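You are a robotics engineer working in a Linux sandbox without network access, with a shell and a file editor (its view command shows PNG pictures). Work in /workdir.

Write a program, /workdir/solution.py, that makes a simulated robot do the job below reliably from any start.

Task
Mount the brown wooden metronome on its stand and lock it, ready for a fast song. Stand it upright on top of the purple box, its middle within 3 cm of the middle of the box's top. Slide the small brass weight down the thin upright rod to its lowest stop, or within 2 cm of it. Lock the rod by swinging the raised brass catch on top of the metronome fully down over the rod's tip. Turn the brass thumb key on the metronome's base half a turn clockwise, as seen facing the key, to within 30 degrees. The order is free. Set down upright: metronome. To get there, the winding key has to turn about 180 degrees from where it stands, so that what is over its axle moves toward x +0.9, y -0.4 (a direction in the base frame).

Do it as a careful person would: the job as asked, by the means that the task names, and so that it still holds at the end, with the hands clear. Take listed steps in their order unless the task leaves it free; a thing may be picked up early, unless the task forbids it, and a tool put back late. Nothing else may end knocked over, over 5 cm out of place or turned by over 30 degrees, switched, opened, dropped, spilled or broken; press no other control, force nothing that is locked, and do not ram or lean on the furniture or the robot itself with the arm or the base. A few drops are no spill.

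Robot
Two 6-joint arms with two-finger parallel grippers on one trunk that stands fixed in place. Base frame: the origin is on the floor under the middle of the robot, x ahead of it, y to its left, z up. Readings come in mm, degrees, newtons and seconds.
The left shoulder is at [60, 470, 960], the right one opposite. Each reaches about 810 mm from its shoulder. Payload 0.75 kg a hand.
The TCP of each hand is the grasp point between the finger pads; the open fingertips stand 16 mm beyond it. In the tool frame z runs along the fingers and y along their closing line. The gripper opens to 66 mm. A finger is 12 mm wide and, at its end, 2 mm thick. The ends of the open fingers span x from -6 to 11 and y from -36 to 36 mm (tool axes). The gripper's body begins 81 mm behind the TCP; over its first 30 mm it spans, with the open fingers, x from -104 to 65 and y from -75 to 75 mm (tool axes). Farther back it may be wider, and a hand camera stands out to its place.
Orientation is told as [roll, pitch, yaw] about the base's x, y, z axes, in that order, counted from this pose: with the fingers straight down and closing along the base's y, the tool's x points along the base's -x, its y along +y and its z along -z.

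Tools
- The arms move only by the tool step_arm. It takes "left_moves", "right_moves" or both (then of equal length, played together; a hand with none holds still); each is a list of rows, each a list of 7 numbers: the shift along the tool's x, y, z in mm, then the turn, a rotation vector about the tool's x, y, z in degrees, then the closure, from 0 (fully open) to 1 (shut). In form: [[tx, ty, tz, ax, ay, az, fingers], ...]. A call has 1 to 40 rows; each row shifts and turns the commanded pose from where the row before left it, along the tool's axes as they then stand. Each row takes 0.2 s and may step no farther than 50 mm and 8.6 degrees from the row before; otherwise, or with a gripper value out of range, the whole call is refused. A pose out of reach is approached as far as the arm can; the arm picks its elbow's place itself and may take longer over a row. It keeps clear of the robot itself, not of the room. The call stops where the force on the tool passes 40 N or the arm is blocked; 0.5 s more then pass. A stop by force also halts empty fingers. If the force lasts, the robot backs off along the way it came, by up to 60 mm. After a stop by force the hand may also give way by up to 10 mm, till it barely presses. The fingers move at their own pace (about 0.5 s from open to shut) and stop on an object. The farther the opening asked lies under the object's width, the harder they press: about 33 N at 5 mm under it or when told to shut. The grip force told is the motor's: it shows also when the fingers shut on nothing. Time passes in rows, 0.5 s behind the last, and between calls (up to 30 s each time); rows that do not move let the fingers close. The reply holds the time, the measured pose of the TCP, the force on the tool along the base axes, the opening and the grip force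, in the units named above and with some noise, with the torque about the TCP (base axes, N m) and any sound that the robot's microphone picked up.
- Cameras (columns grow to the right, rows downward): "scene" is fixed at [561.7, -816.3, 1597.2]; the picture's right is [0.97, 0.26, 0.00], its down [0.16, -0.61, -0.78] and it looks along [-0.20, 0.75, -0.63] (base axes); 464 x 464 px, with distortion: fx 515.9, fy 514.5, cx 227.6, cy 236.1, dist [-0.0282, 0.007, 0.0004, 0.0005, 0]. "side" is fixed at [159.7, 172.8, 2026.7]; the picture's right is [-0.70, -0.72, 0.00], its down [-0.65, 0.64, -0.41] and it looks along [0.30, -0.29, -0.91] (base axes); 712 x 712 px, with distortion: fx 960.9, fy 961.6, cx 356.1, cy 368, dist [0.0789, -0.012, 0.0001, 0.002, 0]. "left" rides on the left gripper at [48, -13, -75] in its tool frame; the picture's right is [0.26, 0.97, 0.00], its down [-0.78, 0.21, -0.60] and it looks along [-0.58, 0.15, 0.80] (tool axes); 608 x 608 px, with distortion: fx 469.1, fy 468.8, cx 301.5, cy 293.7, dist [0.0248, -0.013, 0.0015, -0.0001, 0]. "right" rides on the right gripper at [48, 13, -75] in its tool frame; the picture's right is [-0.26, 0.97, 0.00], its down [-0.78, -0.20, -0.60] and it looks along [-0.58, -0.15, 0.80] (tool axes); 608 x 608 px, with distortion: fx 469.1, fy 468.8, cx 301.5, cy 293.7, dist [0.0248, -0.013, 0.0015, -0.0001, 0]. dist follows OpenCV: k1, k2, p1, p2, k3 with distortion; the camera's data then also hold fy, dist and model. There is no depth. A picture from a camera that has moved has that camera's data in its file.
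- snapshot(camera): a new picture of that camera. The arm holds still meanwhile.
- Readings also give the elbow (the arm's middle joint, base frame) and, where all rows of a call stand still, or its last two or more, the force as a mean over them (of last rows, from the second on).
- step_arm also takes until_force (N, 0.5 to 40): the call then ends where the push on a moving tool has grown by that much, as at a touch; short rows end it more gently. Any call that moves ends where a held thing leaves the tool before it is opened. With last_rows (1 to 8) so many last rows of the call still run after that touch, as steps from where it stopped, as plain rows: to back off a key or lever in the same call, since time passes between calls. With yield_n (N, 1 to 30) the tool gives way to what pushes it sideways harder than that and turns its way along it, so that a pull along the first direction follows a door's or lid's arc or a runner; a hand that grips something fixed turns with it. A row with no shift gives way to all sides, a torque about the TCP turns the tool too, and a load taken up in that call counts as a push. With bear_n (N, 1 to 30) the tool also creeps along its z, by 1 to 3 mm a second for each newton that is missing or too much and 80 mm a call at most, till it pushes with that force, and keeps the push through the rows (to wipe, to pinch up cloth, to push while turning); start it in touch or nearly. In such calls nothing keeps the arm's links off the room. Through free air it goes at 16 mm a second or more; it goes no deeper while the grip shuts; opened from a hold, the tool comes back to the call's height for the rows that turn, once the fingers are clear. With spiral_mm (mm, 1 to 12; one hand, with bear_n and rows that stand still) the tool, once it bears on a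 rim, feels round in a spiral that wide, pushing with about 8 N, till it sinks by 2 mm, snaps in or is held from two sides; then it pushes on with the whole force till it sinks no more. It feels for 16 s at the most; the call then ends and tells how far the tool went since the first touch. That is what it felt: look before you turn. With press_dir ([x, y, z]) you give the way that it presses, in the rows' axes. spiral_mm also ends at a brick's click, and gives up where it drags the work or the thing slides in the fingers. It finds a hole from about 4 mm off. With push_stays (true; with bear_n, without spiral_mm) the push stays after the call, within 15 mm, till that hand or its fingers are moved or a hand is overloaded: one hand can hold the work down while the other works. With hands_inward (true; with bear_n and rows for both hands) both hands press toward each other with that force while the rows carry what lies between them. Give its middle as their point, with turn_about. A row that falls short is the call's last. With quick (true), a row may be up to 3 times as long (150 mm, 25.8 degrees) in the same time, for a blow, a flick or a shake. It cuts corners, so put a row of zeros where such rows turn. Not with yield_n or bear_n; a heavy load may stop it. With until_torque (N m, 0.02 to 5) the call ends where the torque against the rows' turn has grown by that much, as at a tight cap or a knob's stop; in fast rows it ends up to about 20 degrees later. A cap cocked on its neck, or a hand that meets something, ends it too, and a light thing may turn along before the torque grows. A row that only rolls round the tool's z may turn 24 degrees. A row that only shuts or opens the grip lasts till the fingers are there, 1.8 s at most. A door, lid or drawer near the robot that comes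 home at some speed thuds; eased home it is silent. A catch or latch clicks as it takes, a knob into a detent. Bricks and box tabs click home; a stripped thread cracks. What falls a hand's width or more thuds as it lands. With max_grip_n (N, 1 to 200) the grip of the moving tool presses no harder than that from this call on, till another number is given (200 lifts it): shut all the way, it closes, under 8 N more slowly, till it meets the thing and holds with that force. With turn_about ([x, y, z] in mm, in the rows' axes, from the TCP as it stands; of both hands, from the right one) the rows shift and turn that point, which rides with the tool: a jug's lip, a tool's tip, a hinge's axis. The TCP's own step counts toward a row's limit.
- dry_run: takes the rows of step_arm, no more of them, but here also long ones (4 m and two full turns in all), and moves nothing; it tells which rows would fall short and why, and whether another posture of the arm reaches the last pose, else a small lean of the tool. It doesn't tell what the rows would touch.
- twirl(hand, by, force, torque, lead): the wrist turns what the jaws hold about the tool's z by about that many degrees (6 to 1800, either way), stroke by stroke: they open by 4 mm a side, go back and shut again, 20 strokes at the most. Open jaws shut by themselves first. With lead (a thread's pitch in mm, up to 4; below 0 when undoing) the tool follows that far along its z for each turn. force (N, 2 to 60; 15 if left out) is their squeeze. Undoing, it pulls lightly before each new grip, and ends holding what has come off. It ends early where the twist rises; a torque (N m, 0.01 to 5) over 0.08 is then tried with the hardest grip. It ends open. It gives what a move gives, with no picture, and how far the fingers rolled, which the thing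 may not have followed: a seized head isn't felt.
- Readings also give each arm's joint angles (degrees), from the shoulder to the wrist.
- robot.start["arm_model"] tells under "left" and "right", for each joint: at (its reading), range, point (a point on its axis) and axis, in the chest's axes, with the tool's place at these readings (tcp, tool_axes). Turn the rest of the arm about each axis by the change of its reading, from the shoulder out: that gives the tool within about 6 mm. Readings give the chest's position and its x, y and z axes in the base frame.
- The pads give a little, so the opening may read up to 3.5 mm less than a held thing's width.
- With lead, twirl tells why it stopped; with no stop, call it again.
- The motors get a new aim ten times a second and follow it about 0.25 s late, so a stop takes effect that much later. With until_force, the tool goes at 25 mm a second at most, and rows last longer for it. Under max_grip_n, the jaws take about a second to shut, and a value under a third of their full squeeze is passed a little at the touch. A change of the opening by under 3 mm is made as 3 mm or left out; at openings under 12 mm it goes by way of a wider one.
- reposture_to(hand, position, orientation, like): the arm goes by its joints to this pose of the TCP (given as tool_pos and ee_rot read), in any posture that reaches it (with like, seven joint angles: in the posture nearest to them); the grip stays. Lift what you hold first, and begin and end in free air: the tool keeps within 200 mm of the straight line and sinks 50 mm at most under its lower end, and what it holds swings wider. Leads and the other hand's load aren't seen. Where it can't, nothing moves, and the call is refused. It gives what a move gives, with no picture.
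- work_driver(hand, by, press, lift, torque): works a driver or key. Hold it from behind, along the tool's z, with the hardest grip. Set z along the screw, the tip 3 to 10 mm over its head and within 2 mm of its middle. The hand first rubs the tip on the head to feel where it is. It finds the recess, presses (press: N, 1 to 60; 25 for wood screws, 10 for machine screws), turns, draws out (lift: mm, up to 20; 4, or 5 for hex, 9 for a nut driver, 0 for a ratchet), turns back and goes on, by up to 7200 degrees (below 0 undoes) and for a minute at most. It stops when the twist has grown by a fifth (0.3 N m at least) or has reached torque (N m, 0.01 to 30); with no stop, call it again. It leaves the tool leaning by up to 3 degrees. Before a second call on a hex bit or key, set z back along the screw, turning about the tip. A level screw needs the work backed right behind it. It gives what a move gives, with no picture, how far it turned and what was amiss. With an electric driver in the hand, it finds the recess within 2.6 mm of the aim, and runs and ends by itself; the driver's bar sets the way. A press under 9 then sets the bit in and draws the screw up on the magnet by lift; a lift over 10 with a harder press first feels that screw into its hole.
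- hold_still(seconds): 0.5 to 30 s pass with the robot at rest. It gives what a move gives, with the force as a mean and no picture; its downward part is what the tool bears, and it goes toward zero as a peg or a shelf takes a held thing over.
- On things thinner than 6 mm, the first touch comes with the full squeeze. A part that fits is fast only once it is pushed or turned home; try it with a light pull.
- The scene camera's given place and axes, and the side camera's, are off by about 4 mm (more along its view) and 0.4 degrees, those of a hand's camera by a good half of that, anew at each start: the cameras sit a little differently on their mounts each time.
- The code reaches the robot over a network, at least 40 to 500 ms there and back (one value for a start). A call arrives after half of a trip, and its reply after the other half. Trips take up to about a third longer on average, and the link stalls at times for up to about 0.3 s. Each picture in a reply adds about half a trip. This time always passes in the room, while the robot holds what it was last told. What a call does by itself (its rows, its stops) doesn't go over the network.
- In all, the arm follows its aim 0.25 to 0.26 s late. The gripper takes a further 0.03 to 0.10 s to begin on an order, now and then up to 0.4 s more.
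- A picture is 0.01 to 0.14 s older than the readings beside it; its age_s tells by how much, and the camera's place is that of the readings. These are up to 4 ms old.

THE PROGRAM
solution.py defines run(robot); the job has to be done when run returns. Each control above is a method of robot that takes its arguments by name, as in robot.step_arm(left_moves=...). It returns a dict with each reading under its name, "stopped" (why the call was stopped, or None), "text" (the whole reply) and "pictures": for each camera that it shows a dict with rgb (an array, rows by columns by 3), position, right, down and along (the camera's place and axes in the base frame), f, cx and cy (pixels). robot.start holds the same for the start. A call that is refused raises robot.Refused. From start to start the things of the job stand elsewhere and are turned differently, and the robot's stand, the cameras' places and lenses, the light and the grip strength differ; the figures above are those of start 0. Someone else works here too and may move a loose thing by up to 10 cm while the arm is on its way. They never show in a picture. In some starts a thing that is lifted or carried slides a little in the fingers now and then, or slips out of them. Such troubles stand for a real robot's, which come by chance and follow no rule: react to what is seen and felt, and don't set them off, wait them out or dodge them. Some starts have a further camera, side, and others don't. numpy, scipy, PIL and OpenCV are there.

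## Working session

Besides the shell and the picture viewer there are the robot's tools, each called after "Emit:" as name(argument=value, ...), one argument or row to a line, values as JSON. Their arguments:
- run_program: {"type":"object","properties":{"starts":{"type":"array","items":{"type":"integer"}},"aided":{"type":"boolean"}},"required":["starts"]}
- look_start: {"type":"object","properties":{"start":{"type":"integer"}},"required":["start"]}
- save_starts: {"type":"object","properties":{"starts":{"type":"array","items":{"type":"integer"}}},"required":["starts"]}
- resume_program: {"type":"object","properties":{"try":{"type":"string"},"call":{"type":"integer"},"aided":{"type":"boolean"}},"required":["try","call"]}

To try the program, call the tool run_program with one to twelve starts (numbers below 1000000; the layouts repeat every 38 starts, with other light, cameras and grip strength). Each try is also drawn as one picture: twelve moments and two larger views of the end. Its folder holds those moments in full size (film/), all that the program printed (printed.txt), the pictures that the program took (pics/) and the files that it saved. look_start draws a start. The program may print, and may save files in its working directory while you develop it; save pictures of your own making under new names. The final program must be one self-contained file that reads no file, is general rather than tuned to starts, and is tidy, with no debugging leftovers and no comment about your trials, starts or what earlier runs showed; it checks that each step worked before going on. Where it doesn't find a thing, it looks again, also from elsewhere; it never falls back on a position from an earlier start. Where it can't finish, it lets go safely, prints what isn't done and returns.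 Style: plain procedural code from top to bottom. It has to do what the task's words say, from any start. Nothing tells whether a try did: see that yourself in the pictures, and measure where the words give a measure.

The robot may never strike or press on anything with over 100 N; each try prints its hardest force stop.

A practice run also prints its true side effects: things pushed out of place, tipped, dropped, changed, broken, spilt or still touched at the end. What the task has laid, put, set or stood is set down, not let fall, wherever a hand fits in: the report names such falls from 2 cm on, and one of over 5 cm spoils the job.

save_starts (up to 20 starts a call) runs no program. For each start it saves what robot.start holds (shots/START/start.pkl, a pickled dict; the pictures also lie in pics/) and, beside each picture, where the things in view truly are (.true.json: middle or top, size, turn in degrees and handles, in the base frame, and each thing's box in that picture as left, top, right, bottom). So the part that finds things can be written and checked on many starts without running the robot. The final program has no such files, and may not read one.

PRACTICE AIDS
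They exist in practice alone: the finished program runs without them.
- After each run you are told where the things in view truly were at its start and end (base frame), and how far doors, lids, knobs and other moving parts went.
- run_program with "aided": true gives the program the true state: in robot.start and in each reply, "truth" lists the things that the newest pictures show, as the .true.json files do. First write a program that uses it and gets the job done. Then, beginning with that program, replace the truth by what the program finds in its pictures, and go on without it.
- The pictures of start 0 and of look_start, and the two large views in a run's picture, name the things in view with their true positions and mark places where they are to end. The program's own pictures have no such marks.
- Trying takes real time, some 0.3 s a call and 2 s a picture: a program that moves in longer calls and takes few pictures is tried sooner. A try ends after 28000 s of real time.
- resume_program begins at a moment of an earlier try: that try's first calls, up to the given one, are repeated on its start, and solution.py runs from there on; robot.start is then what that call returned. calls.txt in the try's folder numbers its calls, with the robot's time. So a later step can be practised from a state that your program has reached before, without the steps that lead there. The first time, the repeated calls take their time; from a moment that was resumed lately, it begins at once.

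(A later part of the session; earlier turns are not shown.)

View /workdir/runs/048_start280/film.png

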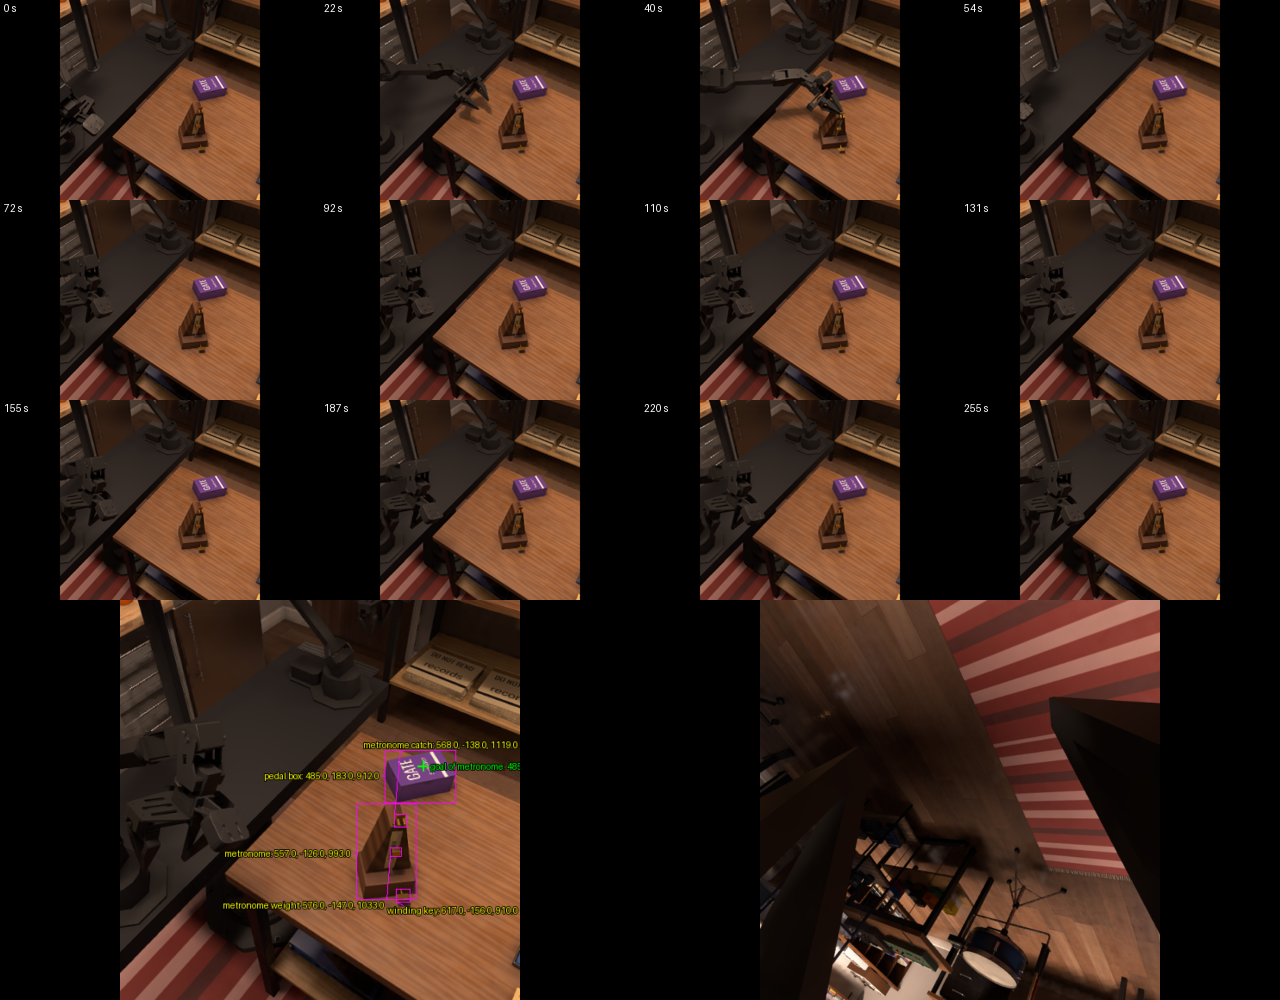

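View /workdir/pics/t.png

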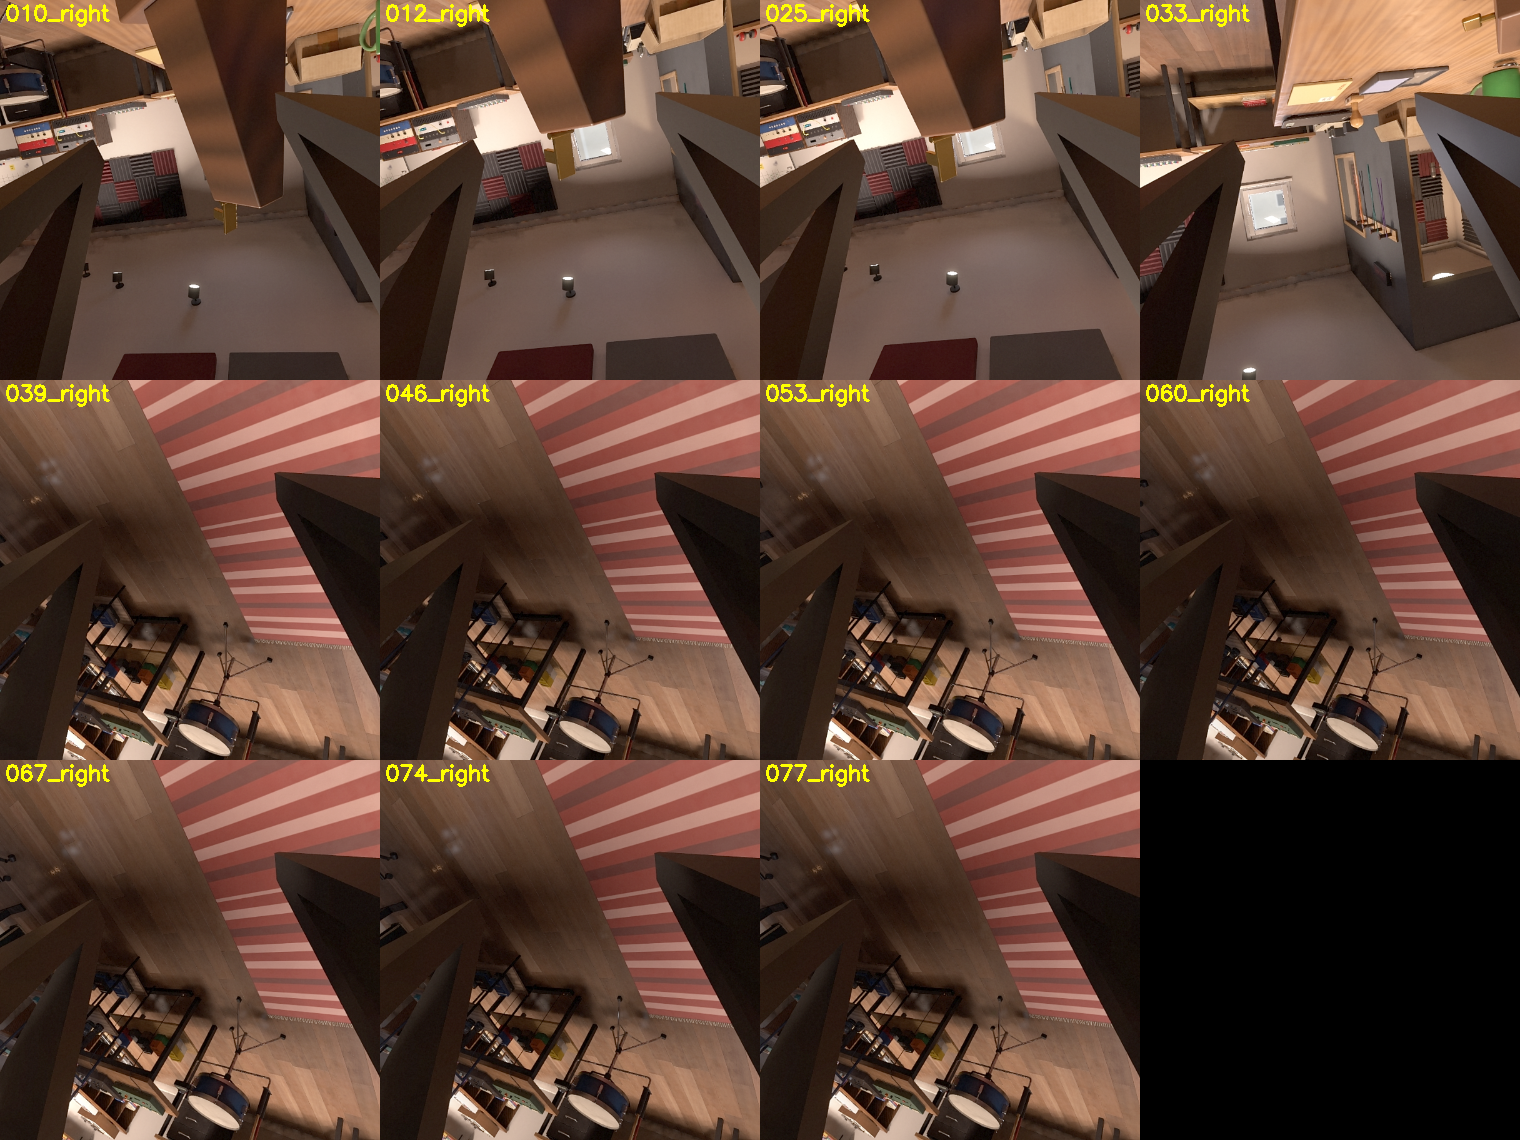

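```bash
cd /workdir && md5sum solution.py final_v4.py.txt && wc -l src/*.py && cat mk.sh && ls dev runs | head -150
```

```text
59798db2fb7b1dc67d104338dcf70a6b  solution.py
59798db2fb7b1dc67d104338dcf70a6b  final_v4.py.txt
   97 src/a_geom.py
  243 src/b_motion.py
  509 src/c_vision.py
  223 src/d_plan.py
  479 src/e_steps.py
   37 src/f_run.py
 1588 total
#!/bin/bash
cd /workdir
python - "$@" <<'PY'
import glob,re,sys
s=''.join(open(f).read() for f in sorted(glob.glob('src/[a-f]_*.py')))
s=re.sub(r'\n{4,}','\n\n\n',s)
s=re.sub(r'(?<=[^\n])\n\n(# -{20})',r'\n\n\n\1',s)
if sys.argv[1:]:
    a='    in_view = inside[best]'
    s=s.replace(a,'    view["gauge"] = name, values[best], score[best], colour[best] / (area[best] + 1), area[best], matched[best] / (length[best] + 1), inside[best], score[best] - score[abs(values - values[best]) > 12].max()\n'+a)
    a='    if fit["share"] < 0.6 or fit["length"] < LEAST_OUTLINE[name]:'
    s=s.replace(a,'    view["fit"] = fit\n'+a)
    s+=''.join(open(f).read() for f in sys.argv[1:])
open('solution.py','w').write(s)
PY
python -m py_compile solution.py; python -m pyflakes solution.py 2>/dev/null; true
dev:
a0.txt
a1.txt
after.py
boxlook.py
c0.py
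c27.py
dbg.py
drop.py
e1.py
e10.py
e2.py
e3.py
e4.py
e5.py
e6.py
e7.py
e8.py
e9.py
ed.py
emu.py
fall.py
fit0.py
gs.py
init0.pkl
init1.pkl
init2.pkl
kin.py
lg.sh
looks0.pkl
looks1.pkl
marks.pkl
mot0.py
o0.txt
o1.txt
poses.pkl
probe.py
rep0.pkl
rep1.pkl
rod.py
sl.py
sm.py
t1.py
t10.py
t11.py
t12.py
t13.py
t14.py
t15.py
t16.py
t17.py
t18.py
t19.py
t2.py
t20.py
t21.py
t22.py
t23.py
t24.py
t25.py
t26.py
t27.py
t28.py
t29.py
t3.py
t30.py
t31.py
t32.py
t33.py
t34.py
t35.py
t36.py
t37.py
t38.py
t39.py
t4.py
t40.py
t41.py
t42.py
t43.py
t44.py
t45.py
t46.py
t47.py
t48.py
t49.py
t5.py
t50.py
t51.py
t52.py
t6.py
t7.py
t8.py
t9.py
u.py
vis0.py

runs:
003_start0
004_start13
004_start20
004_start26
004_start4
005_start4
006_start15
006_start26
006_start4
006_start7
007_start0
008_start0
008_start1
008_start12
008_start27
008_start3
008_start33
008_start7
008_start8
009_start8
010_start8
011_start12
012_start38
012_start40
012_start42
012_start46
012_start50
012_start52
012_start57
012_start66
012_start69
012_start74
013_start101
013_start107
013_start109
013_start111
013_start113
013_start80
013_start82
013_start85
013_start87
013_start88
013_start89
013_start90
014_start109
015_start109
016_start101
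016_start103
016_start104
016_start109
016_start111
016_start78
```

```bash
cd /workdir && cat src/a_*.py src/b_*.py
```

```text
"""Set the metronome's weight, catch and key, and stand it on the purple box.

Lengths are in mm and angles in degrees; poses are 4x4 matrices. The metronome's frame has its origin
in the middle of its underside, x to the right as one faces the rod, y into the case and z up.
"""
import heapq
import itertools
import math

import cv2
import numpy as np
from numpy.linalg import inv, norm
from scipy.spatial.transform import Rotation

HANDS = ("left", "right")
MIRROR = {"left": -1, "right": 1}
TABLE_Z = 880.0
TABLE_NEAREST = 420.0
TABLE_SAFE_FROM = 320.0
BOX_SIZE = (95.0, 150.0, 65.0)
HALF_WAY_UP = 40.0
TOWER_MIDDLE = 12.6
TOWER_TAPER = 0.432
FOOTPRINT = ((-55, -75, 0), (55, -75, 0), (55, 45, 0), (-55, 45, 0))
WEIGHT_LOWEST = 108.0
CATCH_HINGE = (0.0, -9.5, 223.0)
KEY_AXLE = (25.0, 0.0, 30.0)
# What points up, in the metronome's frame, as it lies on its back, on either side, on its face, and on its face
# with the tower over the table's edge.
UP_WHEN_LYING = (0, -1, -0.03), (0.97, 0, -0.24), (-0.97, 0, -0.24), (0.36, 0.93, -0.1), (0.26, 0.92, -0.3)


# ---------------------------------------------------------------- poses

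def turn(axis, angle):
    """Pose turned about the axis "x", "y" or "z"."""
    i, j = {"x": (1, 2), "y": (2, 0), "z": (0, 1)}[axis]
    pose = np.eye(4)
    pose[i, i] = pose[j, j] = math.cos(math.radians(angle))
    pose[j, i] = math.sin(math.radians(angle))
    pose[i, j] = -pose[j, i]
    return pose


def shift(x, y, z):
    pose = np.eye(4)
    pose[:3, 3] = x, y, z
    return pose


def stepped(step):
    """Pose from a shift and a rotation vector."""
    pose = shift(*step[:3])
    pose[:3, :3] = cv2.Rodrigues(np.radians(np.asarray(step[3:], float)))[0]
    return pose


def step_between(a, b):
    """The shift and rotation vector that lead from pose a to pose b, in a's axes."""
    d = inv(a) @ b
    return np.r_[d[:3, 3], Rotation.from_matrix(d[:3, :3]).as_rotvec(degrees=True)]


def carried(pose, points):
    return np.asarray(points, float) @ pose[:3, :3].T + pose[:3, 3]


def wrap(angle, period=360):
    return (angle + period / 2) % period - period / 2


def standing(x, y, z, yaw):
    return shift(x, y, z) @ turn("z", yaw)


def yaw_of(pose):
    return math.degrees(math.atan2(pose[1, 0], pose[0, 0]))


def tilt_of(pose):
    return math.degrees(math.acos(min(1.0, max(-1.0, pose[2, 2]))))


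def level_distance(a, b):
    return norm(a[:2, 3] - b[:2, 3])


def is_raised(metronome):
    return metronome[2, 3] > TABLE_Z + BOX_SIZE[2] / 2


def between(a, b, mm, deg):
    """Poses along the straight way from a (left out) to b, at most mm and deg apart."""
    step = step_between(a, b)
    count = max(1, math.ceil(norm(step[:3]) / mm), math.ceil(norm(step[3:]) / deg))
    return [a @ stepped(step * (i + 1) / count) for i in range(count)]



# ---------------------------------------------------------------- the arms' geometry

UPPER_ARM, FOREARM, HAND_LENGTH, ELBOW_BEND = 305.9, 300.0, 200.0, 11.31
JOINT_LIMITS = np.array([(-172, 172), (-100, 68), (12, 172), (-172, 172), (-102, 122), (-173, 173)])
# How far each joint trails its command, in degrees per metre of lever, as it lowers and as it lifts the hand.
EMPTY_SAG = np.array([(0, 0.7, 0.4, 2, 0.7, 0), (0, 3.9, 1.9, 2, 1, 0)])
LOADED_SAG = np.array([(0, 1.8, 0.8, 6, 2.2, 0), (0, 5.9, 2.4, 6, 2.4, 0)])
SHOULDER_LIFTS = 880.0
FINGERS_DOWN = np.diag([-1.0, 1.0, -1.0, 1.0])
HAND_BALLS = np.array(
    [(2, side * y, z, r) for side in (-1, 1) for y, z, r in ((35, 10, 8), (38, -10, 12), (42, -35, 18), (46, -62, 24))]
    + [(x, y, -100, 25) for x in (-15, 20) for y in (-52, -18, 18, 52)]
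    + [(46, 0, -88, 22), (-50, 0, -110, 28), (-80, 0, -105, 28), (0, 0, -140, 42), (0, 0, -195, 42)])


def shoulder(hand):
    return np.array([60.0, -470.0 * MIRROR[hand], 960.0])


def aimed(azimuth, pitch, roll=0.0):
    """Tool turned so that its fingers point along azimuth and pitch down; at roll 0 its camera is below."""
    return turn("z", azimuth) @ turn("y", 90 + pitch) @ turn("z", roll)


def elbow_pose(hand, joints):
    return (shift(*shoulder(hand)) @ turn("z", MIRROR[hand] * joints[0]) @ turn("y", joints[1] + ELBOW_BEND)
            @ shift(0, 0, UPPER_ARM) @ turn("y", joints[2] - ELBOW_BEND))


def tool_pose(hand, joints):
    return (elbow_pose(hand, joints) @ shift(0, 0, FOREARM) @ turn("z", MIRROR[hand] * joints[3])
            @ turn("y", joints[4]) @ turn("z", MIRROR[hand] * joints[5]) @ shift(0, 0, HAND_LENGTH))


def postures(hand, pose):
    """The joint angles that reach a pose, whatever their limits."""
    wrist = pose[:3, 3] - HAND_LENGTH * pose[:3, 2] - shoulder(hand)
    span = norm(wrist)
    if not 60 < span < UPPER_ARM + FOREARM:
        return []
    heading = math.degrees(math.atan2(wrist[1], wrist[0]))
    lean = math.degrees(math.atan2(math.hypot(wrist[0], wrist[1]), wrist[2]))
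    upper = lean - math.degrees(math.acos((UPPER_ARM ** 2 + span ** 2 - FOREARM ** 2) / (2 * UPPER_ARM * span)))
    lower = lean + math.degrees(math.acos((FOREARM ** 2 + span ** 2 - UPPER_ARM ** 2) / (2 * FOREARM * span)))
    m = (turn("z", heading) @ turn("y", lower)).T[:3, :3] @ pose[:3, :3]
    twist, roll = math.degrees(math.atan2(m[1, 2], m[0, 2])), math.degrees(math.atan2(m[2, 1], -m[2, 0]))
    side = MIRROR[hand]
    return [np.array([side * heading, upper - ELBOW_BEND, lower - upper + ELBOW_BEND, side * wrap(twist + flip),
                      tilt_of(m) * (-1 if flip else 1), side * wrap(roll + flip)]) for flip in (0, 180)]


def within_limits(joints, margin=0):
    return bool(np.all(joints > JOINT_LIMITS[:, 0] + margin) and np.all(joints < JOINT_LIMITS[:, 1] - margin))


def joint_path(hand, poses, joints, margin=0):
    """Joint angles along poses, going on smoothly from the given ones; None where the arm can't follow."""
    path = []
    for pose in poses:
        nearest = min(postures(hand, pose), key=lambda q: abs(q - joints).sum(), default=None)
        if nearest is None or not within_limits(nearest, margin) or abs(nearest - joints).max() > 50:
            return None
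        joints = nearest
        path.append(joints)
    return path


def arm_balls(hand, joints):
    """Centres and radii of balls that fill the hand and the forearm."""
    forearm = carried(elbow_pose(hand, joints), np.linspace((0, 0, 0), (0, 0, FOREARM), 7))
    return np.r_[carried(tool_pose(hand, joints), HAND_BALLS[:, :3]), forearm], np.r_[HAND_BALLS[:, 3], np.full(7, 40)]


def clearance(hand, joints, obstacles):
    """The least room between the arm and the table or the obstacles, each a pose and two corners."""
    centres, radii = arm_balls(hand, joints)
    room = (centres[:, 2] - radii).min() - TABLE_Z
    for pose, low, high in obstacles:
        local = carried(inv(pose), centres)
        room = min(room, (norm(np.maximum(0, np.maximum(low - local, local - high)), axis=1) - radii).min())
    return room


def joint_line(hand, a, b):
    """Joint angles from a (left out) to b, in steps that fit one row each."""
    poses = [tool_pose(hand, q) for q in np.linspace(a, b, 9)]
    steps = 8 * np.array([step_between(p, n) for p, n in zip(poses, poses[1:])])
    count = math.ceil(max(1, norm(steps[:, :3], axis=1).max() / 35, norm(steps[:, 3:], axis=1).max() / 7.5,
                          abs(b - a).max() / 12))
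    return list(np.linspace(a, b, count + 1)[1:])


def route(hand, a, b, obstacles):
    """A free way between two postures, drawing the arm in and up as far as needed."""
    def drawn_in(joints, amount):
        return np.r_[joints[0], max(joints[1] - amount, min(joints[1], -65)),
                     min(joints[2] + 0.8 * amount, max(joints[2], 135)), joints[3:]]

    needed = min(45, clearance(hand, a, obstacles) - 2, clearance(hand, b, obstacles) - 2)
    amounts = (0, 12, 25, 45, 70)
    for first, last in sorted(((i, j) for i in amounts for j in amounts), key=sum):
        stops = [a, drawn_in(a, first), drawn_in(b, last), b]
        path = [q for u, v in zip(stops, stops[1:]) if abs(u - v).max() > 0 for q in joint_line(hand, u, v)]
        if all(clearance(hand, q, obstacles) >= needed for q in path):
            return path
    return None


# ---------------------------------------------------------------- moving

def read_pose(hand, reading):
    pose = shift(*reading[hand + "_tool_pos"])
    pose[:3, :3] = Rotation.from_euler("xyz", reading[hand + "_ee_rot"], degrees=True).as_matrix()
    return pose @ FINGERS_DOWN


def take_pose(arm, pose):
    """Sharpen the joint readings by the steadier reading of the tool's pose."""
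    exact = joint_path(arm["hand"], [pose], arm["read"], -8)
    if exact and abs(exact[0] - arm["read"]).max() < 8:
        arm["read"] = exact[0]


def take_reading(arm, reading):
    arm["reading"] = reading
    arm["read"] = np.delete(np.array(reading[arm["hand"] + "_joint angles"], float), 2)
    arm["gap"] = reading[arm["hand"] + "_finger_gap"]
    take_pose(arm, read_pose(arm["hand"], reading))


def joints_of(arm):
    """The true joint angles: the readings plus the offsets that the hand's camera has revealed."""
    return arm["read"] + arm["offsets"]


def pose_of(arm):
    return tool_pose(arm["hand"], joints_of(arm))


def levers(hand, joints):
    """For each joint, the lever in metres that a weight in the hand has."""
    heights = [tool_pose(hand, joints + d)[2, 3] for d in 0.01 * np.eye(6)]
    return (heights - tool_pose(hand, joints)[2, 3]) / math.radians(0.01) / 1000


def shoulder_load(hand, joints):
    """The moment on the shoulder with the metronome in the hand, as a lever of the arm's own weight."""
    heading = turn("z", MIRROR[hand] * joints[0])[:3, 0]
    wrist, tool = (carried(tool_pose(hand, joints), [(0, 0, -HAND_LENGTH), (0, 0, 0)]) - shoulder(hand)) @ heading
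    return wrist + 0.56 * tool


def command(arm, joints):
    """The pose to ask for so that the soft joints come to rest at these angles, given the way they last moved."""
    lever, side = levers(arm["hand"], joints), arm["side"]
    sag, lifting = LOADED_SAG if arm["loaded"] else EMPTY_SAG, (1 + np.sign(lever) * side) / 2
    lead = 0.2 * side + lever * (sag[0] + (sag[1] - sag[0]) * lifting) + arm["trail"][0] + arm["trail"][1] * side
    return tool_pose(arm["hand"], joints - arm["offsets"] + lead)


def send(arm, poses):
    """Command these poses, one a row; tells whether the arm went all the way."""
    rows = []
    for pose in poses:
        for part in between(arm["aim"], pose, 49, 8.5):
            rows.append([float(v) for v in step_between(arm["aim"], part)] + [arm["closure"]])
            arm["aim"] = part
    for first in range(0, len(rows), 40):
        reading = arm["robot"].step_arm(**{arm["hand"] + "_moves": rows[first:first + 40]})
        take_reading(arm, reading)
        arm["clicks"] += "click" in reading["text"]
        if reading["stopped"]:
            arm.update(aim=read_pose(arm["hand"], reading), side=np.zeros(6), aim_known=False)
            return False
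    return True


def pin_aim(arm):
    """In free air, command the present pose outright, so that the rows that follow start from a known pose."""
    hand, reading = arm["hand"], arm["reading"]
    position, orientation, like = (reading[hand + name] for name in ("_tool_pos", "_ee_rot", "_joint angles"))
    try:
        take_reading(arm, arm["robot"].reposture_to(hand=hand, position=position, orientation=orientation, like=like))
    except arm["robot"].Refused:
        return
    arm.update(aim=read_pose(hand, reading), aim_known=True)


def follow(arm, path, free=True, tries=4):
    """Go along joint angles, leading each joint by its lag, which is learnt on the way where the tool is free."""
    for _ in range(tries):
        poses, last = [], joints_of(arm)
        for joints in path:
            arm["side"] = np.clip(arm["side"] + (joints - last) / 0.06, -1, 1)
            poses.append(command(arm, joints))
            last = joints
        if send(arm, poses + poses[-1:]):
            miss = np.clip(last - joints_of(arm), -1, 1) * (abs(arm["side"]) > 0.99) * free
            miss[[3, 5]] *= abs(last[4]) > 10
            arm["trail"] += 0.35 * np.array([miss, miss * arm["side"]])
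            return True
        if "left the tool" in arm["reading"]["stopped"]:
            break
        path = path[norm(path - joints_of(arm), axis=1).argmin():]
    return False


def glide(arm, stops, mm=12, deg=4, free=True, tries=4):
    """Go in straight lines through the poses in stops."""
    poses = [pose_of(arm)]
    for stop in stops:
        poses += between(poses[-1], stop, mm, deg)
    path = joint_path(arm["hand"], poses[1:], joints_of(arm), -2)
    return path is not None and follow(arm, path, free, tries)


def press(arm, stops, mm):
    """Go through poses at which the hand is meant to touch something."""
    return glide(arm, stops, mm, free=False, tries=1)


def settle(arm, pose, within=1.5, mm=12):
    """Go straight to a pose in free air, and correct until the readings agree."""
    for _ in range(4):
        if not glide(arm, [pose], mm):
            return False
        if level_distance(pose_of(arm), pose) < within > abs(pose_of(arm) - pose)[2, 3]:
            return True
    return norm((pose_of(arm) - pose)[:3, 3]) < within + 3


def travel(arm, joints, obstacles):
    if not arm["aim_known"]:
        pin_aim(arm)
    path = route(arm["hand"], joints_of(arm), joints, obstacles)
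    return path is not None and (not path or follow(arm, path))


def set_gap(arm, gap):
    arm["closure"] = 1 - gap / 66
    return send(arm, [arm["aim"]] * 2) or send(arm, [arm["aim"]] * 2)
```

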